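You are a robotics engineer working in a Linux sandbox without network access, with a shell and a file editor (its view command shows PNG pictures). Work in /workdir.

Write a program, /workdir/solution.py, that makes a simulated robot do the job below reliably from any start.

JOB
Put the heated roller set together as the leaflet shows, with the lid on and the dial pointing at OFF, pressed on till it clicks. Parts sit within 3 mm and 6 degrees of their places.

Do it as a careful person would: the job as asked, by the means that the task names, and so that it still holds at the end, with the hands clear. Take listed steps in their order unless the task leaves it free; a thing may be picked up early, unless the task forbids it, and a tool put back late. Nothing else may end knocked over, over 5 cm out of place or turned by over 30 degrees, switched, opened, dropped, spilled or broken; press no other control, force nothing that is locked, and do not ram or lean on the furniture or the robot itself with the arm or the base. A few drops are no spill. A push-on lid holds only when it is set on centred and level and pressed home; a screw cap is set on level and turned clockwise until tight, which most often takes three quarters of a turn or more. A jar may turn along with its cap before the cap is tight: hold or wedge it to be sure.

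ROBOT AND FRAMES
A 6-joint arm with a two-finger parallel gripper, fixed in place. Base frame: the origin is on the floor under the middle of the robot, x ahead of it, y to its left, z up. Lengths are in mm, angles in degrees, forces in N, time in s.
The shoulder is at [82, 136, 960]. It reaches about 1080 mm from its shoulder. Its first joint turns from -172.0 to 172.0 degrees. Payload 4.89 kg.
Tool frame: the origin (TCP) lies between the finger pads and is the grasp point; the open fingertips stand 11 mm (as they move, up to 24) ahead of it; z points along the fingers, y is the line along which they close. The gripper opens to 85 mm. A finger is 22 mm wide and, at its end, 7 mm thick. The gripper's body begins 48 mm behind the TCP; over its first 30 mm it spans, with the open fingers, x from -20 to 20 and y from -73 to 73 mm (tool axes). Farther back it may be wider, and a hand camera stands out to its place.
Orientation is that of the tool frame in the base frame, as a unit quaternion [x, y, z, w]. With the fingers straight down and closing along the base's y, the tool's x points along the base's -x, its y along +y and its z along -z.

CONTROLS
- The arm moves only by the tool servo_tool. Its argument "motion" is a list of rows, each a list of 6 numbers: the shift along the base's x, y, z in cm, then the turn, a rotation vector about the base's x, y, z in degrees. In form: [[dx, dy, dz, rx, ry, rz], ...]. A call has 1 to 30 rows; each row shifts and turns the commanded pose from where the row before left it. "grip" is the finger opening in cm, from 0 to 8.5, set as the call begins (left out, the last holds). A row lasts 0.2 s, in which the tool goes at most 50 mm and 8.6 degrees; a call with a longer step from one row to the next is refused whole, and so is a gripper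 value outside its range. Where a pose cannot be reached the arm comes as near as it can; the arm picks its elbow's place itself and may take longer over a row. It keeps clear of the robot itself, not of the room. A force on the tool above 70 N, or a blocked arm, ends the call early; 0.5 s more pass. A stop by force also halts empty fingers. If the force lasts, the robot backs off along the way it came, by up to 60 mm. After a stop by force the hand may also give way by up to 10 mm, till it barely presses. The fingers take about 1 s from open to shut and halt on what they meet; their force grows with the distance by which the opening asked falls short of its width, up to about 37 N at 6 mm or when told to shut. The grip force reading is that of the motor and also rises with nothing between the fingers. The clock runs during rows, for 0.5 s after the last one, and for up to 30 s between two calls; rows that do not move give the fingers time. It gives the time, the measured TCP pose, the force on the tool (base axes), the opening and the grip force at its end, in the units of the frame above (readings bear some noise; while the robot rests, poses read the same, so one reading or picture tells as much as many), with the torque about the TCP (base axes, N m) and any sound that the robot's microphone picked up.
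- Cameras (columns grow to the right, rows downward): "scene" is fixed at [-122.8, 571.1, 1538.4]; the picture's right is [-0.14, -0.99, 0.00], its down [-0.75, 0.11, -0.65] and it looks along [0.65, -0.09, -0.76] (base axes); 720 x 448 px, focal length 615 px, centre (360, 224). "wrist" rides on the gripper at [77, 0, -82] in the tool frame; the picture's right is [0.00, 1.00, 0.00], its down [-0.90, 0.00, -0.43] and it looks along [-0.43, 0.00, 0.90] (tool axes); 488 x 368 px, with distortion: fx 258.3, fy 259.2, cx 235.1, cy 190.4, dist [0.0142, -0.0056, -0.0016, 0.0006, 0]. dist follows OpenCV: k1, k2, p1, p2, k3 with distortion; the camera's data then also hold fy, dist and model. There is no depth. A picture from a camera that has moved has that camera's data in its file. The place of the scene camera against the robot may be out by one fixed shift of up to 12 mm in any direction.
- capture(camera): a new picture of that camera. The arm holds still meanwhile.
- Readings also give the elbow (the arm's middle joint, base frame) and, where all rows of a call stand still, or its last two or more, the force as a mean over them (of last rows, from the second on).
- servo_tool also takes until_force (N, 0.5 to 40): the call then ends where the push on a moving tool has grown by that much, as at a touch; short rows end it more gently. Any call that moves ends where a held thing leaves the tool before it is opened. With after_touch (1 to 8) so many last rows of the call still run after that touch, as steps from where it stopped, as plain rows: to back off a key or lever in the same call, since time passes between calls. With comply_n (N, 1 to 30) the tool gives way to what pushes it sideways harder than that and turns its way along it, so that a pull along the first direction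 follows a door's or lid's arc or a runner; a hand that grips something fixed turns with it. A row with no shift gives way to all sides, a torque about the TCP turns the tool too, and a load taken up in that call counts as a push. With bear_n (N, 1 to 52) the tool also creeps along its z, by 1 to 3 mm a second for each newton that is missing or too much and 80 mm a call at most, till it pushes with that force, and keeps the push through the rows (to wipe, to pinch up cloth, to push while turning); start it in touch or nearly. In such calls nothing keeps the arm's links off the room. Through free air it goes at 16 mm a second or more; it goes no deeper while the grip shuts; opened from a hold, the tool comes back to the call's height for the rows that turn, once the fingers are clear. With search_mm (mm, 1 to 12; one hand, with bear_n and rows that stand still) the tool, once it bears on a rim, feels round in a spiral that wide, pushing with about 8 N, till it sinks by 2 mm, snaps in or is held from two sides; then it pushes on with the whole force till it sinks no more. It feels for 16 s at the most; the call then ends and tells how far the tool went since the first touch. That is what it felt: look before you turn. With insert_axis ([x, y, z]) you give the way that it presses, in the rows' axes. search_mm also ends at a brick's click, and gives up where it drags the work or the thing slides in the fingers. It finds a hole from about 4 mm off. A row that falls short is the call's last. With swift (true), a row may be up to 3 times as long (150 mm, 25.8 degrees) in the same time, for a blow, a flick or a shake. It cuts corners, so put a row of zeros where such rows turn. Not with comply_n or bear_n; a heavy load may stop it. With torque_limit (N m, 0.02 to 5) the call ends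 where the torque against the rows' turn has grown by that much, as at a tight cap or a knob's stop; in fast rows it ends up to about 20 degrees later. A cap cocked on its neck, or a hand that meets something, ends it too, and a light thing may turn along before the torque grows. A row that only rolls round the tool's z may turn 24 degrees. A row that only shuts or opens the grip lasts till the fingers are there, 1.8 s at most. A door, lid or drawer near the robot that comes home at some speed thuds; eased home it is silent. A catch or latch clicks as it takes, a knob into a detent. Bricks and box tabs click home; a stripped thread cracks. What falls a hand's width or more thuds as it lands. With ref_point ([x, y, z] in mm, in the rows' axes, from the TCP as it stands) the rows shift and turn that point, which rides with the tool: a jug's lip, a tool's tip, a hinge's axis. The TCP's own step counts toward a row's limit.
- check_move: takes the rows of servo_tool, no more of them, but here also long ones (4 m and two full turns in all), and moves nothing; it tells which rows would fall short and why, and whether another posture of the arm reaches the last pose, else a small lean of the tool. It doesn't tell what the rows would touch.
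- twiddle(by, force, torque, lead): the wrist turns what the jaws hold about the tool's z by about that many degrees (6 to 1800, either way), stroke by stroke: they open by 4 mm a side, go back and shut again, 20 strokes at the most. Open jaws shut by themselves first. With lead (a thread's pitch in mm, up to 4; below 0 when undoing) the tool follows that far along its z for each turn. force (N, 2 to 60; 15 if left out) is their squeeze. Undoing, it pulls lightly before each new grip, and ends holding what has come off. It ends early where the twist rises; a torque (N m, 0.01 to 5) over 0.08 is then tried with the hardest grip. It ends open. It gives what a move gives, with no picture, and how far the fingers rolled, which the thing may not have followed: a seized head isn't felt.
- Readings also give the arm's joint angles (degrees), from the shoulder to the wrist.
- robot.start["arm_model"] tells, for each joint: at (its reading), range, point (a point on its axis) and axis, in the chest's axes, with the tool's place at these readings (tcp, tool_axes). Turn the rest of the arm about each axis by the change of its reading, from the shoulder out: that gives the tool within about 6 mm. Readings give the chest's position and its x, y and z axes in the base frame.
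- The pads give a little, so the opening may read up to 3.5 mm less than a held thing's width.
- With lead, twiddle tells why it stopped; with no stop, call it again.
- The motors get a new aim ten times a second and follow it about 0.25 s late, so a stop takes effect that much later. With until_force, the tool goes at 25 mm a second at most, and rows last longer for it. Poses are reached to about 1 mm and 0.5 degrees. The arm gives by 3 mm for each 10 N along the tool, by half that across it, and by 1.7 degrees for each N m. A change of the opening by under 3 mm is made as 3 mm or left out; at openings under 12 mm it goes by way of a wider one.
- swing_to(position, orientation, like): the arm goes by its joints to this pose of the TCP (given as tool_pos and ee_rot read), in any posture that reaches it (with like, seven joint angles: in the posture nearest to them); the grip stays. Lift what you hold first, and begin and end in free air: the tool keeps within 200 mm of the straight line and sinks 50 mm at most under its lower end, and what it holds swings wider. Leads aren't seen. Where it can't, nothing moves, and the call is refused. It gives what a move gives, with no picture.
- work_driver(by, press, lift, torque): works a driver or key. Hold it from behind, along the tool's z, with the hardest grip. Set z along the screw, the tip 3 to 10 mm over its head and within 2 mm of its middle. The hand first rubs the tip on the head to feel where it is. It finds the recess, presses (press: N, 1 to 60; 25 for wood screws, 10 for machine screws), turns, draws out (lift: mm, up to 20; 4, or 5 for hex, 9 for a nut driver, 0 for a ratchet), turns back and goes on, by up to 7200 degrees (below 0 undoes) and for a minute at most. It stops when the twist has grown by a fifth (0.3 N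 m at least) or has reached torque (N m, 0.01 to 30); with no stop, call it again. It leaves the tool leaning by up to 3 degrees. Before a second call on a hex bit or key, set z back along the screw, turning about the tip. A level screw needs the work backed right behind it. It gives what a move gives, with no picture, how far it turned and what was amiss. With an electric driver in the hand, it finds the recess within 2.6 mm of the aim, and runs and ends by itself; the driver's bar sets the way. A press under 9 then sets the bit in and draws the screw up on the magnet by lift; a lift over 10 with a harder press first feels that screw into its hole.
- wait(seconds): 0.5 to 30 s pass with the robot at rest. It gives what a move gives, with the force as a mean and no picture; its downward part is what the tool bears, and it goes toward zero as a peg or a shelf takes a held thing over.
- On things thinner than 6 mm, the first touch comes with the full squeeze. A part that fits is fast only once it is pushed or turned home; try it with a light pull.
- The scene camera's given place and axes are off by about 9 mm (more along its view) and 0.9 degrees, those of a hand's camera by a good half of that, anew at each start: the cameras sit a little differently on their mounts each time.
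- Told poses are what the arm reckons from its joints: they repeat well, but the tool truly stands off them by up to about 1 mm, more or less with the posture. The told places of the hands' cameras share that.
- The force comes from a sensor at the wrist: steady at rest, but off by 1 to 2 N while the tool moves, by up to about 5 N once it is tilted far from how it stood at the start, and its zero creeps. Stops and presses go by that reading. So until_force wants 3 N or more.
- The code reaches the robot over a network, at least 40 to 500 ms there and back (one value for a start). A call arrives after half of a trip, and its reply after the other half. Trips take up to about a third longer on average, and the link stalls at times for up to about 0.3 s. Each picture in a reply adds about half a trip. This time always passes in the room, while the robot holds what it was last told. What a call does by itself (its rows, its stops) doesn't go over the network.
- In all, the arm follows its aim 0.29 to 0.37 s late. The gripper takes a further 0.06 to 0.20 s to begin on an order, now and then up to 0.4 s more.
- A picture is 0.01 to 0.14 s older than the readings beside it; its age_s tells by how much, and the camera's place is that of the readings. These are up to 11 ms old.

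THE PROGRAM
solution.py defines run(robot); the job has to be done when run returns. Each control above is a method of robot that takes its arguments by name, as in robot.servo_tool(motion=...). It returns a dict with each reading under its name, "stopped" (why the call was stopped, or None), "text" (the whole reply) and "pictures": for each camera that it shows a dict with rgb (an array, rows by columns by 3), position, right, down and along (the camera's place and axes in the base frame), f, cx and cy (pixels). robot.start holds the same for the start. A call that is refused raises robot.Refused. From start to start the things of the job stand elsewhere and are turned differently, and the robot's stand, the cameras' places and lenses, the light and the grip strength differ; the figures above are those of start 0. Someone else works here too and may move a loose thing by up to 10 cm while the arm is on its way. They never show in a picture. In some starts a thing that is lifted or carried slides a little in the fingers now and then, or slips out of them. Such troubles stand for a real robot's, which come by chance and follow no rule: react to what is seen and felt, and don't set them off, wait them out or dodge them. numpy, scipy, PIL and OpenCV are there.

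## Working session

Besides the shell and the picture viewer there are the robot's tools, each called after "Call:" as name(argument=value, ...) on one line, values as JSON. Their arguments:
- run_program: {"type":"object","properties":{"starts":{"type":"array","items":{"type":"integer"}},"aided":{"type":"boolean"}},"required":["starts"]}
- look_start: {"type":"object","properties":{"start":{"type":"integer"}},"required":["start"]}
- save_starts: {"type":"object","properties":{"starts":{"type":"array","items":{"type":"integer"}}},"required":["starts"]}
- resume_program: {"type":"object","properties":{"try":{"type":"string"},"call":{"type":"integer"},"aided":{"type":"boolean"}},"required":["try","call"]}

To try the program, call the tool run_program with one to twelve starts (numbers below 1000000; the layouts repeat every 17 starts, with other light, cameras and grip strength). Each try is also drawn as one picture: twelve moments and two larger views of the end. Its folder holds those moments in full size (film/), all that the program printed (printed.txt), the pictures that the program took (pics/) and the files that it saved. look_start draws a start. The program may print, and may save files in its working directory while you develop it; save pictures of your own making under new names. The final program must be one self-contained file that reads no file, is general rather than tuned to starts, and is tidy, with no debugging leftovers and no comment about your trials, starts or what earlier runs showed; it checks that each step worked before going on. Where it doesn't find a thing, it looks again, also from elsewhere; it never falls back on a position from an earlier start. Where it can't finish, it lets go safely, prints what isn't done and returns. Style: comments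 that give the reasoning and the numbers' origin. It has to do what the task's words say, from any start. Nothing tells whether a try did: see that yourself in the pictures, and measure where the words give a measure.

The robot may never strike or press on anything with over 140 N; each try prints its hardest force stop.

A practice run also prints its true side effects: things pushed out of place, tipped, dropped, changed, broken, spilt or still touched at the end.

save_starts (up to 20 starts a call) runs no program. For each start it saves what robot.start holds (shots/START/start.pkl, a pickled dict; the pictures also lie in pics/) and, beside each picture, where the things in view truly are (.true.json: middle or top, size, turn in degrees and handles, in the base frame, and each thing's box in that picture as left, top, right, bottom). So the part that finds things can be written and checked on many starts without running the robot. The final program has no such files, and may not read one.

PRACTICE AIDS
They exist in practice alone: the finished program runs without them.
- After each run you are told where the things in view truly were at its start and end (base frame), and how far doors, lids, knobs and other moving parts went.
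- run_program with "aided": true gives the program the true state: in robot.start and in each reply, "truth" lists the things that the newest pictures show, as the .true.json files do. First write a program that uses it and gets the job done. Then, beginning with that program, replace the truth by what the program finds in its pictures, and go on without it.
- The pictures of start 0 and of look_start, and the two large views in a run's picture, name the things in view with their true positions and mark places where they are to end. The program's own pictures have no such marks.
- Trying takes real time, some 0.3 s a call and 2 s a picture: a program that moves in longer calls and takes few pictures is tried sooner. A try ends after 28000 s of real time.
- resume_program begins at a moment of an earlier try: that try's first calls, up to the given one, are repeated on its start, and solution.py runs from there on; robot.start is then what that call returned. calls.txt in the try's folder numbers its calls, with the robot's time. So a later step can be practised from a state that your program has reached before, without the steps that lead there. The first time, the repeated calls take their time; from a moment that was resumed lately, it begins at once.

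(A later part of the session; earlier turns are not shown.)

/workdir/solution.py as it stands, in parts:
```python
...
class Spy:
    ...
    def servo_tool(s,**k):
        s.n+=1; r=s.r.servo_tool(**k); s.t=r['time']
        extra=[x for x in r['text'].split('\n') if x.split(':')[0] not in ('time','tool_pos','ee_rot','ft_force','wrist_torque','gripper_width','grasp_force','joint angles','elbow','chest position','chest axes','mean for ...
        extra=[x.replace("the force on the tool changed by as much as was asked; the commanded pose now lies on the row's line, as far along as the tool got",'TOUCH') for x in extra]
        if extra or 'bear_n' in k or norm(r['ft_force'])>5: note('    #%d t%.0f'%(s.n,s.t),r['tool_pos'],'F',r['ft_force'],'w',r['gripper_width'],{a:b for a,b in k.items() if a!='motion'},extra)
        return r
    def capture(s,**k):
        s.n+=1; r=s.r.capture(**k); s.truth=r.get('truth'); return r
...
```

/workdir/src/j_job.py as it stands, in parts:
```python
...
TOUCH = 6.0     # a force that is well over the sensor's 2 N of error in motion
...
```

Call:
run_program(starts=[0,1,2,3,4,5], aided=true)

```text
start 0: the program ran to its end; ended at 768 s after 409 calls; force stops 0; side effects: none; picture: runs/013_start0/film.png
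truly, at the start (base frame, mm): heated roller base middle [547.0, 577.0, 783.0], turned 40.0 degrees; grey heat guard middle [434.0, 765.0, 754.0], turned -43.0 degrees; large heated roller middle [455.0, 409.0, 768.0], turned -180.0 degrees; large roller clamp middle [408.0, 477.0, 758.0], turned -14.0 degrees; medium heated roller middle [289.0, 722.0, 768.0], turned 50.0 degrees; medium roller clamp middle [291.0, 534.0, 758.0], turned -128.0 degrees; large heated roller middle [369.0, 535.0, 768.0], turned -39.0 degrees; large roller clamp middle [406.0, 361.0, 758.0], turned 105.0 degrees; small heated roller middle [501.0, 342.0, 768.0], turned -18.0 degrees; small roller clamp middle [408.0, 663.0, 758.0], turned -106.0 degrees; small heated roller middle [261.0, 646.0, 768.0], turned -78.0 degrees; small roller clamp middle [282.0, 471.0, 758.0], turned 36.0 degrees; clear roller lid middle [712.0, 455.0, 785.0], turned 126.0 degrees; purple heat dial middle [635.0, 285.0, 748.0], turned -99.0 degrees; folded pink t-shirt middle [785.0, 213.0, 770.0], turned -44.0 degrees; folded teal t-shirt middle [776.0, 209.0, 750.0], turned -46.0 degrees
truly, at the end (base frame, mm): heated roller base middle [547.0, 577.0, 783.0], turned 40.0 degrees; grey heat guard middle [535.0, 593.0, 792.0], turned 40.0 degrees; large heated roller middle [559.0, 648.0, 812.0], turned -171.0 degrees; large roller clamp middle [474.0, 581.0, 806.0], turned 38.0 degrees; medium heated roller middle [518.0, 613.0, 812.0], turned 21.0 degrees; medium roller clamp middle [516.0, 615.0, 806.0], turned 42.0 degrees; large heated roller middle [476.0, 579.0, 812.0], turned -43.0 degrees; large roller clamp middle [558.0, 649.0, 806.0], turned 41.0 degrees; small heated roller middle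 [518.0, 544.0, 812.0], turned -7.0 degrees; small roller clamp middle [516.0, 545.0, 806.0], turned 41.0 degrees; small heated roller middle [585.0, 600.0, 812.0], turned -108.0 degrees; small roller clamp middle [584.0, 602.0, 806.0], turned 37.0 degrees; clear roller lid middle [534.0, 593.0, 823.0], turned -140.0 degrees; purple heat dial middle [602.0, 544.0, 787.0], turned 40.0 degrees; leaflet middle [663.0, 814.0, 873.0], turned -51.0 degrees
The roller set is put together.
pics 78 calls 409 t 768 cpu 49 {'SLID': 2, 'False': 4}

start 1: the program ran to its end; ended at 231 s after 110 calls; force stops 0; side effects: none; picture: runs/013_start1/film.png
truly, at the start (base frame, mm): heated roller base middle [597.0, 639.0, 783.0], turned -49.0 degrees; grey heat guard middle [567.0, 892.0, 754.0], turned 26.0 degrees; large heated roller middle [549.0, 443.0, 768.0], turned 39.0 degrees; large roller clamp middle [373.0, 766.0, 758.0], turned -66.0 degrees; medium heated roller middle [448.0, 723.0, 768.0], turned -4.0 degrees; medium roller clamp middle [757.0, 669.0, 758.0], turned 42.0 degrees; large heated roller middle [487.0, 530.0, 768.0], turned -154.0 degrees; large roller clamp middle [736.0, 256.0, 758.0], turned -111.0 degrees; small heated roller middle [745.0, 367.0, 768.0], turned -45.0 degrees; small roller clamp middle [390.0, 585.0, 758.0], turned 56.0 degrees; small heated roller middle [296.0, 678.0, 768.0], turned -73.0 degrees; small roller clamp middle [601.0, 392.0, 758.0], turned -130.0 degrees; clear roller lid middle [777.0, 496.0, 785.0], turned -37.0 degrees; purple heat dial middle [641.0, 331.0, 748.0], turned 166.0 degrees
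truly, at the end (base frame, mm): heated roller base middle [597.0, 639.0, 783.0], turned -49.0 degrees; grey heat guard middle [556.0, 915.0, 754.0], turned 27.0 degrees; large heated roller middle [549.0, 443.0, 768.0], turned 39.0 degrees; large roller clamp middle [373.0, 766.0, 758.0], turned -66.0 degrees; medium heated roller middle [448.0, 723.0, 768.0], turned -4.0 degrees; medium roller clamp middle [757.0, 669.0, 758.0], turned 42.0 degrees; large heated roller middle [487.0, 530.0, 768.0], turned -154.0 degrees; large roller clamp middle [736.0, 256.0, 758.0], turned -111.0 degrees; small heated roller middle [745.0, 367.0, 768.0], turned -45.0 degrees; small roller clamp middle [390.0, 585.0, 758.0], turned 56.0 degrees; small heated roller middle [296.0, 678.0, 768.0], turned -73.0 degrees; small roller clamp middle [601.0, 392.0, 758.0], turned -130.0 degrees; clear roller lid middle [777.0, 496.0, 785.0], turned -37.0 degrees; purple heat dial middle [641.0, 331.0, 748.0], turned 166.0 degrees; leaflet middle [916.0, 736.0, 873.0], turned -39.0 degrees
Not done: the guard could not be fitted.  Still to fit: guard, medium roller, large roller, large roller, medium clamp, large clamp, large clamp, small roller, small roller, small clamp, small clamp, dial, lid
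pics 16 calls 110 t 231 cpu 27 {'False': 8}

start 2: the program ran to its end; ended at 972 s after 445 calls; force stops 0; side effects: none; picture: runs/013_start2/film.png
truly, at the start (base frame, mm): heated roller base middle [807.0, 188.0, 783.0], turned -86.0 degrees; grey heat guard middle [838.0, 429.0, 754.0], turned -89.0 degrees; large heated roller middle [729.0, 34.0, 768.0], turned 1.0 degrees; large roller clamp middle [730.0, 487.0, 758.0], turned -6.0 degrees; medium heated roller middle [620.0, 420.0, 768.0], turned -50.0 degrees; medium roller clamp middle [674.0, 188.0, 758.0], turned -2.0 degrees; large heated roller middle [626.0, 316.0, 768.0], turned 154.0 degrees; large roller clamp middle [601.0, -9.0, 758.0], turned 145.0 degrees; small heated roller middle [665.0, -83.0, 768.0], turned -117.0 degrees; small roller clamp middle [671.0, 111.0, 758.0], turned 138.0 degrees; small heated roller middle [687.0, 378.0, 768.0], turned -100.0 degrees; small roller clamp middle [940.0, 227.0, 758.0], turned 162.0 degrees; clear roller lid middle [891.0, -24.0, 785.0], turned -85.0 degrees; purple heat dial middle [612.0, 72.0, 748.0], turned -122.0 degrees
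truly, at the end (base frame, mm): heated roller base middle [783.0, 186.0, 783.0], turned -87.0 degrees; grey heat guard middle [804.0, 188.0, 792.0], turned -87.0 degrees; large heated roller middle [826.0, 243.0, 812.0], turned 43.0 degrees; large roller clamp middle [834.0, 134.0, 806.0], turned -71.0 degrees; medium heated roller middle [829.0, 189.0, 812.0], turned -78.0 degrees; medium roller clamp middle [833.0, 188.0, 806.0], turned -95.0 degrees; large heated roller middle [831.0, 135.0, 812.0], turned 120.0 degrees; large roller clamp middle [828.0, 243.0, 806.0], turned -93.0 degrees; small heated roller middle [778.0, 142.0, 812.0], turned -87.0 degrees; small roller clamp middle [780.0, 141.0, 806.0], turned -104.0 degrees; small heated roller middle [774.0, 230.0, 812.0], turned -123.0 degrees; small roller clamp middle [777.0, 229.0, 806.0], turned -100.0 degrees; clear roller lid middle [802.0, 188.0, 823.0], turned 93.0 degrees; purple heat dial middle [723.0, 162.0, 787.0], turned -87.0 degrees; leaflet middle [1100.0, 253.0, 873.0], turned -89.0 degrees
The roller set is put together.
pics 84 calls 445 t 972 cpu 50 {'SLID': 3, 'spiral': 3, 'search ->': 2, 'False': 6}

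start 3: the program ran to its end; ended at 164 s after 81 calls; force stops 0; side effects: none; picture: runs/013_start3/film.png
truly, at the start (base frame, mm): heated roller base middle [334.0, -631.0, 783.0], turned -129.0 degrees; grey heat guard middle [582.0, -531.0, 754.0], turned -131.0 degrees; large heated roller middle [126.0, -620.0, 768.0], turned 174.0 degrees; large roller clamp middle [382.0, -439.0, 758.0], turned 152.0 degrees; medium heated roller middle [287.0, -431.0, 768.0], turned 179.0 degrees; medium roller clamp middle [198.0, -731.0, 758.0], turned -50.0 degrees; large heated roller middle [249.0, -505.0, 768.0], turned -22.0 degrees; large roller clamp middle [196.0, -575.0, 758.0], turned 85.0 degrees; small heated roller middle [91.0, -725.0, 768.0], turned 22.0 degrees; small roller clamp middle [474.0, -473.0, 758.0], turned -104.0 degrees; small heated roller middle [397.0, -360.0, 768.0], turned -112.0 degrees; small roller clamp middle [413.0, -745.0, 758.0], turned 126.0 degrees; clear roller lid middle [245.0, -860.0, 785.0], turned -143.0 degrees; purple heat dial middle [63.0, -661.0, 748.0], turned -178.0 degrees
truly, at the end (base frame, mm): heated roller base middle [334.0, -631.0, 783.0], turned -129.0 degrees; grey heat guard middle [349.0, -644.0, 792.0], turned -129.0 degrees; large heated roller middle [126.0, -620.0, 768.0], turned 174.0 degrees; medium roller clamp middle [198.0, -731.0, 758.0], turned -50.0 degrees; large roller clamp middle [196.0, -575.0, 758.0], turned 85.0 degrees; small heated roller middle [91.0, -725.0, 768.0], turned 22.0 degrees; small heated roller middle [397.0, -360.0, 768.0], turned -112.0 degrees; small roller clamp middle [413.0, -745.0, 758.0], turned 126.0 degrees; clear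 roller lid middle [245.0, -860.0, 785.0], turned -143.0 degrees; purple heat dial middle [63.0, -661.0, 748.0], turned -178.0 degrees; folded pink t-shirt middle [1.0, -926.0, 770.0], turned -134.0 degrees; folded teal t-shirt middle [-3.0, -918.0, 750.0], turned -136.0 degrees
Not done: the medium roller is not found.  Still to fit: medium roller, large roller, large roller, medium clamp, large clamp, large clamp, small roller, small roller, small clamp, small clamp, dial, lid
pics 25 calls 81 t 164 cpu 27 {'False': 2}

start 4: the program ran to its end; ended at 906 s after 420 calls; force stops 0; side effects: none; picture: runs/013_start4/film.png
truly, at the start (base frame, mm): heated roller base middle [510.0, 655.0, 783.0], turned 28.0 degrees; grey heat guard middle [429.0, 886.0, 754.0], turned -49.0 degrees; large heated roller middle [452.0, 472.0, 768.0], turned -161.0 degrees; large roller clamp middle [338.0, 750.0, 758.0], turned 21.0 degrees; medium heated roller middle [312.0, 686.0, 768.0], turned -175.0 degrees; medium roller clamp middle [341.0, 503.0, 758.0], turned -66.0 degrees; large heated roller middle [228.0, 636.0, 768.0], turned -145.0 degrees; large roller clamp middle [301.0, 566.0, 758.0], turned -70.0 degrees; small heated roller middle [526.0, 404.0, 768.0], turned 142.0 degrees; small roller clamp middle [384.0, 542.0, 758.0], turned -138.0 degrees; small heated roller middle [182.0, 722.0, 768.0], turned 129.0 degrees; small roller clamp middle [588.0, 389.0, 758.0], turned 125.0 degrees; clear roller lid middle [684.0, 507.0, 785.0], turned -34.0 degrees; purple heat dial middle [604.0, 312.0, 748.0], turned -7.0 degrees
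truly, at the end (base frame, mm): heated roller base middle [507.0, 656.0, 783.0], turned 29.0 degrees; grey heat guard middle [498.0, 673.0, 792.0], turned 29.0 degrees; large heated roller middle [438.0, 670.0, 812.0], turned -146.0 degrees; large roller clamp middle [437.0, 673.0, 806.0], turned 27.0 degrees; medium heated roller middle [484.0, 696.0, 812.0], turned 179.0 degrees; medium roller clamp middle [484.0, 698.0, 806.0], turned 29.0 degrees; large heated roller middle [533.0, 722.0, 812.0], turned -162.0 degrees; large roller clamp middle [532.0, 725.0, 806.0], turned 31.0 degrees; small heated roller middle [473.0, 629.0, 812.0], turned 156.0 degrees; small roller clamp middle [472.0, 630.0, 806.0], turned 28.0 degrees; small heated roller middle [549.0, 671.0, 812.0], turned 104.0 degrees; small roller clamp middle [549.0, 672.0, 806.0], turned 25.0 degrees; clear roller lid middle [498.0, 673.0, 823.0], turned 29.0 degrees; purple heat dial middle [555.0, 613.0, 787.0], turned 28.0 degrees; leaflet middle [779.0, 766.0, 873.0], turned -42.0 degrees
The roller set is put together.
pics 83 calls 420 t 906 cpu 59 {'SLID': 4, 'SLIPPED in take': 1, 'spiral': 1, 'search ->': 1, 'False': 3}

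start 5: the program ran to its end; ended at 706 s after 324 calls; force stops 0; side effects: none; picture: runs/013_start5/film.png
truly, at the start (base frame, mm): heated roller base middle [460.0, 592.0, 783.0], turned -61.0 degrees; grey heat guard middle [382.0, 834.0, 754.0], turned -41.0 degrees; large heated roller middle [377.0, 402.0, 768.0], turned 140.0 degrees; large roller clamp middle [349.0, 722.0, 758.0], turned -105.0 degrees; medium heated roller middle [229.0, 690.0, 768.0], turned -71.0 degrees; medium roller clamp middle [498.0, 398.0, 758.0], turned 7.0 degrees; large heated roller middle [199.0, 635.0, 768.0], turned -129.0 degrees; large roller clamp middle [178.0, 538.0, 758.0], turned 91.0 degrees; small heated roller middle [496.0, 319.0, 768.0], turned -78.0 degrees; small roller clamp middle [333.0, 469.0, 758.0], turned 177.0 degrees; small heated roller middle [120.0, 653.0, 768.0], turned 177.0 degrees; small roller clamp middle [549.0, 261.0, 758.0], turned -106.0 degrees; clear roller lid middle [674.0, 474.0, 785.0], turned -52.0 degrees; purple heat dial middle [566.0, 377.0, 748.0], turned 114.0 degrees
truly, at the end (base frame, mm): heated roller base middle [462.0, 590.0, 783.0], turned -61.0 degrees; grey heat guard middle [479.0, 600.0, 792.0], turned -61.0 degrees; large heated roller middle [476.0, 660.0, 812.0], turned 164.0 degrees; large roller clamp middle [478.0, 661.0, 806.0], turned -59.0 degrees; medium heated roller middle [502.0, 613.0, 812.0], turned -101.0 degrees; medium roller clamp middle [504.0, 614.0, 806.0], turned -63.0 degrees; large heated roller middle [529.0, 565.0, 812.0], turned -139.0 degrees; large roller clamp middle [531.0, 567.0, 806.0], turned -59.0 degrees; small heated roller middle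 [434.0, 625.0, 812.0], turned -58.0 degrees; small roller clamp middle [436.0, 626.0, 806.0], turned -57.0 degrees; small heated roller middle [477.0, 547.0, 812.0], turned 135.0 degrees; small roller clamp middle [479.0, 548.0, 806.0], turned -60.0 degrees; clear roller lid middle [479.0, 599.0, 823.0], turned 119.0 degrees; purple heat dial middle [419.0, 542.0, 787.0], turned -61.0 degrees; leaflet middle [642.0, 859.0, 873.0], turned -43.0 degrees
The roller set is put together.
pics 62 calls 324 t 706 cpu 44 {'SLID': 2, 'spiral': 2}
```

```bash
cd /workdir; ls runs | tail -7; grep -v -e "measure small" -e "measure large" -e "measure medium" runs/013_start1/notes.txt | cut -c1-200 | tail -n +8 | head -50; echo ======; grep -A60 "STEP 1" runs/013_start3/notes.txt | cut -c1-200 | head -60
```

```text
012_start2
013_start0
013_start1
013_start2
013_start3
013_start4
013_start5
    find base [(0.94, '(596.7 639.5 740.2 y-48.9 t0.0)')]
    find large roller [(0.98, '(487.1 530.6 740.2 y107.9 t0.0)'), (0.87, '(549.3 443.8 740.2 y-142.6 t0.0)')]
    find medium roller [(1.0, '(447.5 723.7 740.2 y104.3 t0.0)')]
    find small roller [(0.96, '(745.5 367.2 740.2 y166.2 t0.0)'), (0.95, '(296.0 678.3 740.2 y121.5 t0.0)')]
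    find guard [(0.99, '(566.5 892.1 740.2 y25.7 t0.0)')]
    find lid [(0.68, '(776.8 496.5 740.2 y143.3 t0.0)')]
    find dial [(0.83, '(641.5 331.5 740.2 y164.9 t0.0)')]
    find large clamp [(0.86, '(734.2 257.7 740.2 y-106.4 t0.0)'), (0.83, '(371.0 766.0 740.2 y-66.4 t0.0)')]
    find medium clamp [(0.78, '(758.5 668.8 740.2 y44.2 t0.0)'), (0.62, '(737.0 255.5 740.2 y-113.3 t0.0)'), (0.57, '(599.3 395.9 740.2 y-124.7 t0.0)')]
    find small clamp [(0.82, '(600.2 393.3 740.2 y-130.0 t0.0)'), (0.81, '(391.3 584.4 740.2 y57.9 t0.0)')]
  pic 7 #19 t54 look_at<survey<run lag [ 0.2  0.  -0.1]
    measure base 0.95 (596.1 639.4 740.3 y-48.9 t0.0) moved [-0.5 -0.1  0.1] 0.0 err [-0.9  0.4  0.3] yaw 0.1 truetilt 0
STEP 0 guard #19 t54
    plan cost 30 w 30 spin 180 lean -30 roll 26 spare 8 
  pic 8 #23 t60 take<f<do_step lag [ 0.2 -0.6  0.4]
    examine guard 0.99 (566.2 892.4 740.2 y25.7 t0.0) moved [-0.3  0.3  0. ] 0.0 err [-0.8  0.4  0.2] yaw -0.3 truetilt 0
    plan cost 30 w 30 spin 180 lean -30 roll 26 spare 8 
  take -> False
    plan cost 30 w 30 spin 180 lean -30 roll 26 spare 8 
  pic 9 #35 t82 take<f<do_step lag [-0.3 -0.6  0.5]
    examine guard 1.0 (565.0 895.1 740.2 y25.9 t0.0) moved [-1.2  2.6  0. ] 0.2 err [0.  1.1 0.2] yaw -0.1 truetilt 0
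    plan cost 33 w 30 spin 180 lean -40 roll 24 spare 25 
  take -> False
    plan cost 33 w 30 spin 180 lean -40 roll 24 spare 25 
  pic 10 #47 t106 take<f<do_step lag [-0.7 -0.8  1. ]
    examine guard 0.98 (563.8 897.9 740.2 y26.0 t0.0) moved [-1.2  2.8  0. ] 0.1 err [-0.2  0.9  0.2] yaw 0.0 truetilt 0
    plan cost 33 w 30 spin 180 lean -40 roll 24 spare 23 
  take -> False
    plan cost 33 w 30 spin 180 lean -40 roll 24 spare 23 
  pic 11 #58 t127 take<f<do_step lag [-0.2 -0.4  1.8]
    examine guard 1.0 (562.7 900.8 740.2 y26.1 t0.0) moved [-1.2  2.9  0. ] 0.0 err [-0.3  0.8  0.2] yaw 0.1 truetilt 0
    plan cost 33 w 30 spin 180 lean -40 roll 24 spare 21 
  take -> False
    plan cost 33 w 30 spin 180 lean -40 roll 24 spare 21 
  pic 12 #69 t149 take<f<do_step lag [-0.2 -0.6  1.3]
    examine guard 1.0 (561.5 903.7 740.2 y26.2 t0.0) moved [-1.1  2.9  0. ] 0.1 err [-0.5  1.7  0.2] yaw 0.2 truetilt 0
    plan cost 34 w 30 spin 180 lean -40 roll 24 spare 19 
  take -> False
    plan cost 34 w 30 spin 180 lean -40 roll 24 spare 19 
  pic 13 #80 t170 take<f<do_step lag [ 0.2 -0.1  1.6]
    examine guard 0.99 (560.2 906.6 740.2 y26.3 t0.0) moved [-1.3  2.9  0. ] 0.1 err [0.2 0.6 0.2] yaw 0.3 truetilt 0
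    plan cost 34 w 30 spin 180 lean -40 roll 24 spare 17 
  take -> False
    plan cost 34 w 30 spin 180 lean -40 roll 24 spare 17 
  pic 14 #91 t192 take<f<do_step lag [0. 0. 0.]
    examine guard 1.0 (559.0 909.3 740.2 y26.5 t0.0) moved [-1.3  2.8  0. ] 0.2 err [-0.   1.3  0.2] yaw -0.5 truetilt 0
    plan cost 34 w 30 spin 180 lean -40 roll 24 spare 15 
  take -> False
    plan cost 34 w 30 spin 180 lean -40 roll 24 spare 15 
  pic 15 #102 t213 take<f<do_step lag [-0.6 -0.3  0.2]
======
STEP 1 medium roller #41 t96
    plan cost 5 w 28 spin -100 lean 0 roll 4 spare 440 
  pic 12 #45 t102 take<f<do_step lag [ 0.3 -0.7  0.1]
    examine medium roller 0.98 (286.3 -431.3 739.9 y-163.1 t0.0) moved [-0.2 -0.  -0. ] -0.4 err [-0.7 -0.3 -0.1] yaw 17.9 truetilt 0
    measure large roller 0.98 (248.6 -504.3 739.9 y-158.2 t0.0) moved [-0.2  0.3 -0. ] 0.6 err [-0.4  0.7 -0.1] yaw -136.2 truetilt 0
    measure small roller 0.93 (397.0 -360.0 739.9 y-164.4 t0.0) moved [-0.5 -0.  -0. ] 4.8 err [-0.  -0.  -0.1] yaw -52.4 truetilt 0
    measure large clamp 0.8 (383.0 -437.1 739.9 y148.4 t0.0) moved [-0.5 -0.  -0. ] -2.9 err [-0.5 -0.5 -0.1] yaw -3.6 truetilt 0
    measure large clamp 0.76 (198.6 -574.5 739.9 y84.2 t0.0) moved [ 0.5  0.3 -0. ] -0.9 err [-0.2  0.8 -0.1] yaw -0.8 truetilt 0
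    measure small clamp 0.8 (471.3 -472.6 739.9 y-103.0 t0.0) moved [-0.8  0.1  0. ] -3.5 err [-0.7 -0.1 -0.1] yaw 1.0 truetilt 0
    plan cost 5 w 28 spin -100 lean 0 roll 5 spare 440 
  take -> False
    plan cost 5 w 28 spin -100 lean 0 roll 5 spare 440 
  pic 13 #56 t124 take<f<do_step lag [ 0.3  0.1 -0.1]
    examine medium roller 0.02 (285.3 -437.5 739.9 y-163.0 t0.0) moved [-1.  -6.2  0. ] 0.0 err [-121.7  -25.5   11.9] yaw -172.0 truetilt 93
    measure large roller 0.98 (248.7 -504.5 739.9 y-158.5 t0.0) moved [-0.1  0.1 -0. ] 0.3 err [-0.3  0.5 -0.1] yaw -136.5 truetilt 0
    measure small roller 0.93 (397.2 -360.0 739.9 y-163.9 t0.0) moved [-0.3  0.  -0. ] 5.3 err [ 0.2  0.  -0.1] yaw -51.9 truetilt 0
    measure large clamp 0.25 (386.2 -436.6 739.9 y146.9 t0.0) moved [ 2.8  0.5 -0. ] -4.4 err [-56.3  40.1   0.9] yaw -83.1 truetilt 90
    measure large clamp 0.76 (198.7 -574.8 739.9 y85.1 t0.0) moved [ 0.7 -0.1 -0. ] 0.0 err [-0.1  0.4 -0.1] yaw 0.1 truetilt 0
    measure small clamp 0.42 (477.3 -470.5 739.9 y-83.7 t0.0) moved [5.2 2.3 0. ] 15.8 err [-10.7   5.8  -0.1] yaw 67.3 truetilt 0
    find medium roller []
  take -> False
  pic 14 #60 t130 look_at<scan<search lag [0.3 0.  0.5]
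    find medium roller []
  pic 15 #62 t133 look_at<scan<search lag [ 0.3 -0.2  0.4]
    find medium roller []
  pic 16 #64 t135 look_at<scan<search lag [ 0.1 -0.1  0.3]
    find medium roller []
  pic 17 #66 t138 look_at<scan<search lag [-0.2 -0.1  0.1]
    find medium roller []
  pic 18 #68 t141 look_at<scan<search lag [-0.2  0.1  0.1]
    find medium roller []
  pic 19 #71 t147 look_at<scan<search lag [-0.2  0.2  0.2]
    find medium roller []
  pic 20 #73 t150 look_at<scan<search lag [ 0.4  0.7 -0.1]
    find medium roller []
  pic 21 #75 t154 look_at<scan<search lag [ 0.8  0.6 -0.1]
    find medium roller []
  pic 22 #77 t157 look_at<scan<search lag [-0.1 -0.   0. ]
    find medium roller []
  pic 23 #79 t161 look_at<scan<search lag [0.1 0.  0. ]
    find medium roller []
  pic 24 #81 t164 look_at<scan<search lag [ 0.2  0.8 -0.3]
    find medium roller []
```

View /workdir/runs/013_start3/film.png

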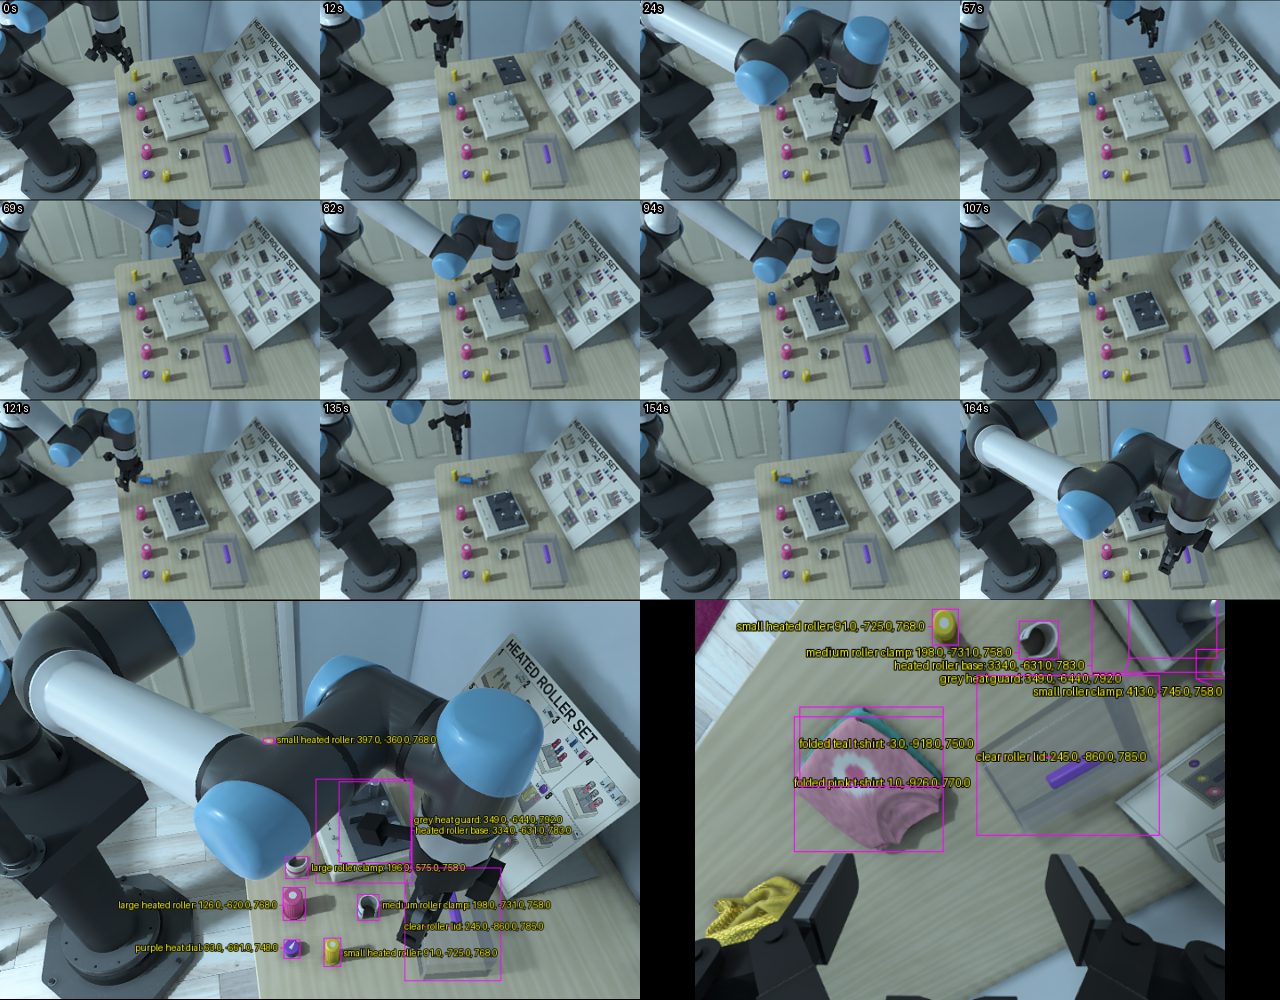

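```bash
cd /workdir; sed -n 40,58p runs/013_start3/calls.txt; cat > dev/t_step.py <<'E'
import pickle
def run(robot):
    def rep(tag,r):
        c=robot.capture(camera='wrist')
        print(tag,r['time'],r['tool_pos'],r['ft_force'],[(t['name'][:6]+t['name'][-2:],t['centre'],t['tilt']) for t in c['truth'] if 'medium h' in t['name'] or ('large roller c' in t['name'] and t['centre'][0]>300)])
    r=robot.servo_tool(motion=[[0]*6]*2,grip=4.8); rep('g',r)
    for i in range(8):
        r=robot.servo_tool(motion=[[0,0,-0.4,0,0,0]]*2+[[0,0,-0.2,0,0,0]],until_force=6); rep(i,r)
E
cp dev/t_step.py solution.py
```

```text
40 96.3 s servo_tool
41 96.5 s capture
42 98.0 s servo_tool
43 100.8 s servo_tool
44 102.4 s servo_tool
45 102.6 s capture
46 104.9 s servo_tool
47 106.6 s servo_tool
48 108.2 s servo_tool
49 110.9 s servo_tool
50 114.5 s servo_tool
51 116.3 s servo_tool
52 118.2 s servo_tool
53 120.6 s servo_tool
54 122.5 s servo_tool
55 124.3 s servo_tool
56 124.5 s capture
57 126.0 s servo_tool
58 127.9 s servo_tool
```

Call:
resume_program(try="runs/013_start3", call=45, aided=true)

```text
start 3: the program ran to its end; ended at 119 s after 18 calls; force stops 0; side effects: none; picture: runs/014_start3/film.png
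truly, at the start (base frame, mm): heated roller base middle [334.0, -631.0, 783.0], turned -129.0 degrees; grey heat guard middle [582.0, -531.0, 754.0], turned -131.0 degrees; large heated roller middle [126.0, -620.0, 768.0], turned 174.0 degrees; large roller clamp middle [382.0, -439.0, 758.0], turned 152.0 degrees; medium heated roller middle [287.0, -431.0, 768.0], turned 179.0 degrees; medium roller clamp middle [198.0, -731.0, 758.0], turned -50.0 degrees; large heated roller middle [249.0, -505.0, 768.0], turned -22.0 degrees; large roller clamp middle [196.0, -575.0, 758.0], turned 85.0 degrees; small heated roller middle [91.0, -725.0, 768.0], turned 22.0 degrees; small roller clamp middle [474.0, -473.0, 758.0], turned -104.0 degrees; small heated roller middle [397.0, -360.0, 768.0], turned -112.0 degrees; small roller clamp middle [413.0, -745.0, 758.0], turned 126.0 degrees; clear roller lid middle [245.0, -860.0, 785.0], turned -143.0 degrees; purple heat dial middle [63.0, -661.0, 748.0], turned -178.0 degrees
truly, at the end (base frame, mm): heated roller base middle [334.0, -631.0, 783.0], turned -129.0 degrees; grey heat guard middle [349.0, -644.0, 792.0], turned -129.0 degrees; large heated roller middle [126.0, -620.0, 768.0], turned 174.0 degrees; large roller clamp middle [436.0, -490.0, 757.0], turned -142.0 degrees; medium heated roller middle [403.0, -415.0, 756.0], turned -155.0 degrees; medium roller clamp middle [198.0, -731.0, 758.0], turned -50.0 degrees; large heated roller middle [249.0, -505.0, 768.0], turned -22.0 degrees; large roller clamp middle [196.0, -575.0, 758.0], turned 85.0 degrees; small heated roller middle [91.0, -725.0, 768.0], turned 22.0 degrees; small roller clamp middle [489.0, -482.0, 758.0], turned -104.0 degrees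; small heated roller middle [397.0, -360.0, 768.0], turned -112.0 degrees; small roller clamp middle [413.0, -745.0, 758.0], turned 126.0 degrees; clear roller lid middle [245.0, -860.0, 785.0], turned -143.0 degrees; purple heat dial middle [63.0, -661.0, 748.0], turned -178.0 degrees
g 104.6 [286.9, -431.9, 865.9] [-0.4, 0.3, 0.5] [('large mp', [382.0, -439.0, 758.0], 0), ('mediumer', [287.0, -431.0, 768.0], 0)]
0 106.3 [286.8, -432.3, 856.0] [-0.3, 0.0, 0.5] [('large mp', [382.0, -439.0, 758.0], 0), ('mediumer', [287.0, -431.0, 768.0], 0)]
1 108.1 [286.9, -431.5, 845.6] [-0.4, 0.2, 0.2] [('large mp', [382.0, -439.0, 758.0], 0), ('mediumer', [287.0, -431.0, 768.0], 0)]
2 109.9 [286.9, -431.5, 835.2] [-0.3, 0.4, 0.4] [('large mp', [382.0, -439.0, 758.0], 0), ('mediumer', [287.0, -431.0, 768.0], 0)]
3 111.6 [287.1, -431.8, 825.5] [-0.2, 0.3, 0.7] [('large mp', [439.0, -487.0, 758.0], 90), ('mediumer', [403.0, -415.0, 756.0], 93)]
4 113.3 [287.0, -432.0, 815.6] [-0.5, 0.5, 0.8] [('large mp', [436.0, -490.0, 757.0], 90), ('mediumer', [403.0, -415.0, 756.0], 93)]
5 115.1 [286.9, -432.1, 805.7] [-0.3, 0.2, 0.3] [('large mp', [436.0, -490.0, 757.0], 90), ('mediumer', [403.0, -415.0, 756.0], 93)]
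6 116.8 [287.0, -431.9, 795.3] [-0.1, 0.1, 0.3] [('large mp', [436.0, -490.0, 757.0], 90), ('mediumer', [403.0, -415.0, 756.0], 93)]
7 118.6 [287.2, -431.9, 785.5] [-0.2, -0.1, 0.5] [('large mp', [436.0, -490.0, 757.0], 90), ('mediumer', [403.0, -415.0, 756.0], 93)]
```

```bash
cd /workdir; cat > dev/ev.sh <<'E'
#!/bin/bash
# key events of runs
for r in "$@"; do echo "== $r"; awk '/^STEP/{step=$0; shown=0} /SLID|SLIPPED|spiral|search ->|False|DETOUR|bear_n|heard|Error|leaves|left|stopped/{ if($0 ~ /TOUCH/ && $0 !~ /heard/) next; if(!shown){print step; shown=1}; print}' $r/notes.txt | sed -e "s/{'bear_n[^}]*}//" -e 's/stopped in row//' | cut -c1-${W:-200}; done
E
chmod +x dev/ev.sh; W=260 dev/ev.sh runs/013_start{0,2,4,5}; for n in 0 2 4 5; do echo $n; grep -e "examine.*clamp" -e "grip .*" runs/013_start$n/notes.txt | grep -A1 examine | grep -v '^--' | sed 's/.*err//' | paste - - | head -8; done
```

```text
== runs/013_start0
STEP 6 large clamp #152 t289
  seated -> False
  seated -> False
STEP 7 small roller #218 t408
    grip SLID foot [ 0.2  0.1 -2.6] rot [-0.1  0.7  0. ] err [-0.3  0.2 -1.1] yaw 137.3 truetilt 0
STEP 10 small clamp #284 t529
  seated -> False
  seated -> False
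    grip SLID foot [-0.6 -0.3 -1.2] rot [ 0.2 -1.7  0.1] err [ 0.8 -0.9  0.7] yaw 2.4 truetilt 0
STEP 11 dial #349 t651
    #383 t720 [602.0, 543.6, 818.9] F [-6.1, -3.6, 30.4] w 0.0 {} ['heard: snap']
== runs/013_start2
STEP 10 small clamp #240 t527
  take -> False
  take -> False
  search -> 
  seated -> False
STEP 11 dial #303 t673
    grip SLID foot [1.4 0.1 2.4] rot [0.  1.7 0. ] err [-0.7  0.8  1.9] yaw 6.2 truetilt 1
    #324 t721 [746.4, 163.4, 813.4] F [0.1, -0.5, 2.8] w 25.5  ['the tool went since the first touch: [-2.2, 1.6, -7.3]', ' 2: it sank and bears again, or is held from two sides; the commanded pose is now the measured one']
  spiral -> 
  seated -> False
    #350 t772 [747.8, 162.8, 808.2] F [0.8, 0.4, 2.3] w 25.5  ['the tool went since the first touch: [-0.2, 0.5, -6.6]', ' 2: it sank and bears again, or is held from two sides; the commanded pose is now the measured one']
  spiral -> 
    #365 t802 [748.4, 163.2, 819.6] F [-9.6, -0.9, 31.9] w 0.0 {} ['heard: snap']
  seated -> False
    #380 t832 [747.6, 163.3, 871.4] F [0.7, 0.2, 0.4] w 25.9 {} ['heard: pop']
    grip SLID foot [ 0.3  0.3 -1.5] rot [ 0.   1.7 -0. ] err [-0.   0.7  1.7] yaw -0.7 truetilt 23
    grip SLID foot [ 1.8 -0.2  1.1] rot [ 0.  14.3  0. ] err [0.7 1.2 0.5] yaw -0.5 truetilt 22
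    #396 t865 [718.8, 162.4, 807.8] F [-0.8, 0.4, 1.7] w 25.9  ['the tool went since the first touch: [0.0, 0.0, -5.8]', ' 2: it sank and bears again, or is held from two sides; the commanded pose is now the measured one']
  spiral -> 
    #412 t898 [724.1, 162.7, 819.5] F [-8.1, -0.4, 33.0] w 0.0 {} ['heard: snap']
STEP 12 lid #415 t903
  take -> False
  search -> 
== runs/013_start4
STEP 0 guard #32 t83
    #44 t108 [407.3, 866.2, 835.7] F [0.1, -0.4, -0.1] w 0.0 {} [' 7: the held thing left the tool; the commanded pose is now the measured one']
  !!SLIPPED in take
  search -> 
    grip SLID foot [0.9 0.3 2. ] rot [-0.   3.1 -0. ] err [-0.1 -0.1 -0.5] yaw -0.4 truetilt 3
STEP 4 medium clamp #139 t297
    grip SLID foot [ 1.7 -0.4 -0.9] rot [-0.   0.9 -0.1] err [ 0.4  0.7 -0.2] yaw -5.3 truetilt 1
  seated -> False
    grip SLID foot [ 0.2  0.1 -1.4] rot [ 0.  -0.8 -0. ] err [-2.9  1.8  0.8] yaw 96.8 truetilt 0
    #180 t405 [485.0, 696.3, 827.6] F [2.2, 0.1, 7.5] w 34.4  ['the tool went since the first touch: [-5.3, 1.8, -0.3]']
  spiral -> 
  seated -> False
    grip SLID foot [ 0.1 -0.1 -1.4] rot [ 0.1 -1.1  0.1] err [ 0.9 -1.4  0.5] yaw 0.3 truetilt 0
STEP 10 small clamp #316 t690
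  seated -> False
STEP 11 dial #360 t780
    #394 t852 [554.8, 612.2, 819.1] F [-5.7, -6.1, 29.1] w 0.0 {} ['heard: snap']
== runs/013_start5
STEP 2 large roller #63 t144
    grip SLID foot [ 0.  -0.  -3.3] rot [-0.   0.5  0. ] err [ 0.8 -0.  -0.3] yaw -25.8 truetilt 0
STEP 9 small clamp #217 t457
    grip SLID foot [ 2.2 -0.2 -2.2] rot [-0.1  1.5 -0.1] err [ 0.4 -0.5 -0.1] yaw -4.0 truetilt 1
STEP 10 small clamp #239 t505
    #258 t562 [477.8, 546.9, 828.9] F [0.2, 1.0, 3.1] w 28.8  ['the tool went since the first touch: [2.4, -3.6, 0.0]']
  spiral -> 
STEP 11 dial #262 t568
    #283 t618 [418.9, 541.4, 808.2] F [0.2, -0.1, 0.7] w 25.9  ['the tool went since the first touch: [-2.7, -0.6, -7.5]', ' 2: it sank and bears again, or is held from two sides; the commanded pose is now the measured one']
  spiral -> 
    #297 t648 [419.6, 541.6, 819.1] F [-4.3, -4.8, 24.0] w 0.0 {} ['heard: snap']
0
 [-0.1 -0.8 -0.1] yaw -0.8 truetilt 0	 [ 0.2 -0.  -0.3] yaw -1.4 truetilt 0
 [-0.2  0.2 -0.1] yaw 1.4 truetilt 0	 [-0.6  0.1 -0.7] yaw 1.6 truetilt 0
 [-0.3 -0.3 -0.1] yaw -1.1 truetilt 0	 [-0.5  0.2 -0.4] yaw -3.1 truetilt 0
 [-0.2 -3.9  0. ] yaw 101.4 truetilt 0	 [-4.3  2.   0.2] yaw 104.8 truetilt 0
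 [-0.4 -0.5 -0.4] yaw 0.4 truetilt 0	 [-0.   0.1 -0.9] yaw -1.2 truetilt 0
 [ 0.2 -0.3 -0.1] yaw -0.7 truetilt 0	 [-0.   0.3 -0. ] yaw -1.2 truetilt 0
 [-0.4 -0.3 -0.1] yaw 1.4 truetilt 0	 [-0.   0.5 -0.3] yaw 1.0 truetilt 0
 [-0.5 -1.8 -0.2] yaw 82.8 truetilt 0	 [-2.3  1.1  0.1] yaw 84.6 truetilt 0
2
 [0.4 1.3 0.6] yaw 1.9 truetilt 0	 [-0.   0.1  0.5] yaw 2.6 truetilt 0
 [-0.   1.2  0.6] yaw -1.7 truetilt 0	 [-0.6  0.2  1. ] yaw -2.0 truetilt 0
 [-0.2  0.9  0.6] yaw 1.8 truetilt 0	 [0.4 0.6 0.4] yaw 1.3 truetilt 0
 [-1.2  1.2  0.6] yaw -1.6 truetilt 0	 [0.3 0.5 0.7] yaw 2.1 truetilt 0
 [-0.8  1.3  0.6] yaw 0.1 truetilt 0	 [-6.6 92.6  0.6] yaw -103.3 truetilt 0
 [-0.7  1.6  0.6] yaw -22.5 truetilt 0	 [ 0.9 -0.4  0.4] yaw -19.7 truetilt 0
 [-1.3 -0.1  0.8] yaw 1.8 truetilt 0	 [-0.2  0.2  0.4] yaw 0.9 truetilt 0
4
 [-0.  -0.3 -0.3] yaw -0.3 truetilt 0	 [ 0.4  0.7 -0.2] yaw -5.3 truetilt 1
 [-0.5 -3.8 -0.2] yaw 96.0 truetilt 0	 [-2.9  1.8  0.8] yaw 96.8 truetilt 0
 [ 0.5 -1.1 -0.6] yaw -2.4 truetilt 0	 [ 0.9 -1.4  0.5] yaw 0.3 truetilt 0
 [-0.1  0.1 -0.3] yaw 1.2 truetilt 0	 [ 0.4 -0.4  0.1] yaw 1.7 truetilt 0
 [ 0.8  0.1 -0.3] yaw -1.1 truetilt 0	 [ 0.2 -0.1  0.1] yaw -2.5 truetilt 0
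 [ 0.4 -0.6 -0.3] yaw 2.2 truetilt 0	 [ 0.3 -0.3  0. ] yaw 1.3 truetilt 0
 [-0.1 -0.5 -0.3] yaw -1.0 truetilt 0	 [ 0.5 -0.8 -0.7] yaw -1.0 truetilt 0
 [ 0.5 -1.  -0.1] yaw 1.0 truetilt 0	 [-0.3 -0.1  0.6] yaw 3.7 truetilt 0
5
 [0.2 0.1 0.2] yaw 0.2 truetilt 0	 [-0.   0.3  0.6] yaw 1.0 truetilt 0
 [ 0.6 -0.4  0.2] yaw -0.3 truetilt 0	 [ 0.9 -0.   0.8] yaw -2.0 truetilt 0
 [0.1 0.3 0.2] yaw -2.6 truetilt 0	 [-0.1 -0.7  0. ] yaw -0.8 truetilt 0
 [0.1 0.3 0.2] yaw -2.1 truetilt 0	 [ 0.4 -0.5 -0.1] yaw -4.0 truetilt 1
 [0.8 0.3 0.2] yaw -0.2 truetilt 0	 [ 1.  -0.4 -0.2] yaw -0.8 truetilt 0
```

```bash
cd /workdir && ls -la . src dev | head -120 && wc -l src/*.py
```

```text
.:
total 36
drwxr-xr-x  8 agent agent 4096 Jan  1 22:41 .
drwxr-xr-x 22 root  root  4096 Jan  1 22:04 ..
drwxr-xr-x  2 agent agent 4096 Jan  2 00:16 dev
drwxr-xr-x  2 agent agent 4096 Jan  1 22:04 pics
drwxr-xr-x 32 agent agent 4096 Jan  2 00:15 runs
drwxr-xr-x 39 agent agent 4096 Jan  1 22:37 shots
-rw-r--r--  1 agent agent  491 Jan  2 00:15 solution.py
drwxr-xr-x  2 agent agent 4096 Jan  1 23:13 src
drwxr-xr-x  3 agent agent 4096 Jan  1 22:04 start0

dev:
total 76
drwxr-xr-x 2 agent agent 4096 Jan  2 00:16 .
drwxr-xr-x 8 agent agent 4096 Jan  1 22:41 ..
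-rw-r--r-- 1 agent agent  241 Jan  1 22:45 build.py
-rw-r--r-- 1 agent agent 1954 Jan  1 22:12 cal0.py
-rw-r--r-- 1 agent agent 2497 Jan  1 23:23 d0.py
-rwxr-xr-x 1 agent agent  355 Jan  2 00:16 ev.sh
-rw-r--r-- 1 agent agent  743 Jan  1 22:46 lg.py
-rw-r--r-- 1 agent agent 1594 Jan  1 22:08 lib0.py
-rw-r--r-- 1 agent agent 5067 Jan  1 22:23 mech0.py
-rw-r--r-- 1 agent agent  612 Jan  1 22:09 mont.py
-rw-r--r-- 1 agent agent  514 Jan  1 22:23 pk.py
-rw-r--r-- 1 agent agent  780 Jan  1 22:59 t_find.py
-rw-r--r-- 1 agent agent 5407 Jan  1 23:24 t_log.py
-rw-r--r-- 1 agent agent 1232 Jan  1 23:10 t_plan.py
-rw-r--r-- 1 agent agent  491 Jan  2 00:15 t_step.py
-rw-r--r-- 1 agent agent 1376 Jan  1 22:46 t_survey.py
-rw-r--r-- 1 agent agent 1558 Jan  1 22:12 v0.py

src:
total 100
drwxr-xr-x 2 agent agent  4096 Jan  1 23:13 .
drwxr-xr-x 8 agent agent  4096 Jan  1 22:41 ..
-rw-r--r-- 1 agent agent   728 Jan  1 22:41 a_head.py
-rw-r--r-- 1 agent agent  1636 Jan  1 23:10 b_geom.py
-rw-r--r-- 1 agent agent 11845 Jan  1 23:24 c_parts.py
-rw-r--r-- 1 agent agent  6467 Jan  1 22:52 d_view.py
-rw-r--r-- 1 agent agent  8678 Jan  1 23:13 e_arm.py
-rw-r--r-- 1 agent agent  6687 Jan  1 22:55 f_fit.py
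-rw-r--r-- 1 agent agent  3481 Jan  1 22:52 g_calibrate.py
-rw-r--r-- 1 agent agent 10183 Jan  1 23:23 h_find.py
-rw-r--r-- 1 agent agent  4159 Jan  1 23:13 i_plan.py
-rw-r--r-- 1 agent agent 19106 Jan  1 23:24 j_job.py
   18 src/a_head.py
   69 src/b_geom.py
  227 src/c_parts.py
  144 src/d_view.py
  192 src/e_arm.py
  126 src/f_fit.py
   57 src/g_calibrate.py
  188 src/h_find.py
   73 src/i_plan.py
  384 src/j_job.py
 1478 total
```

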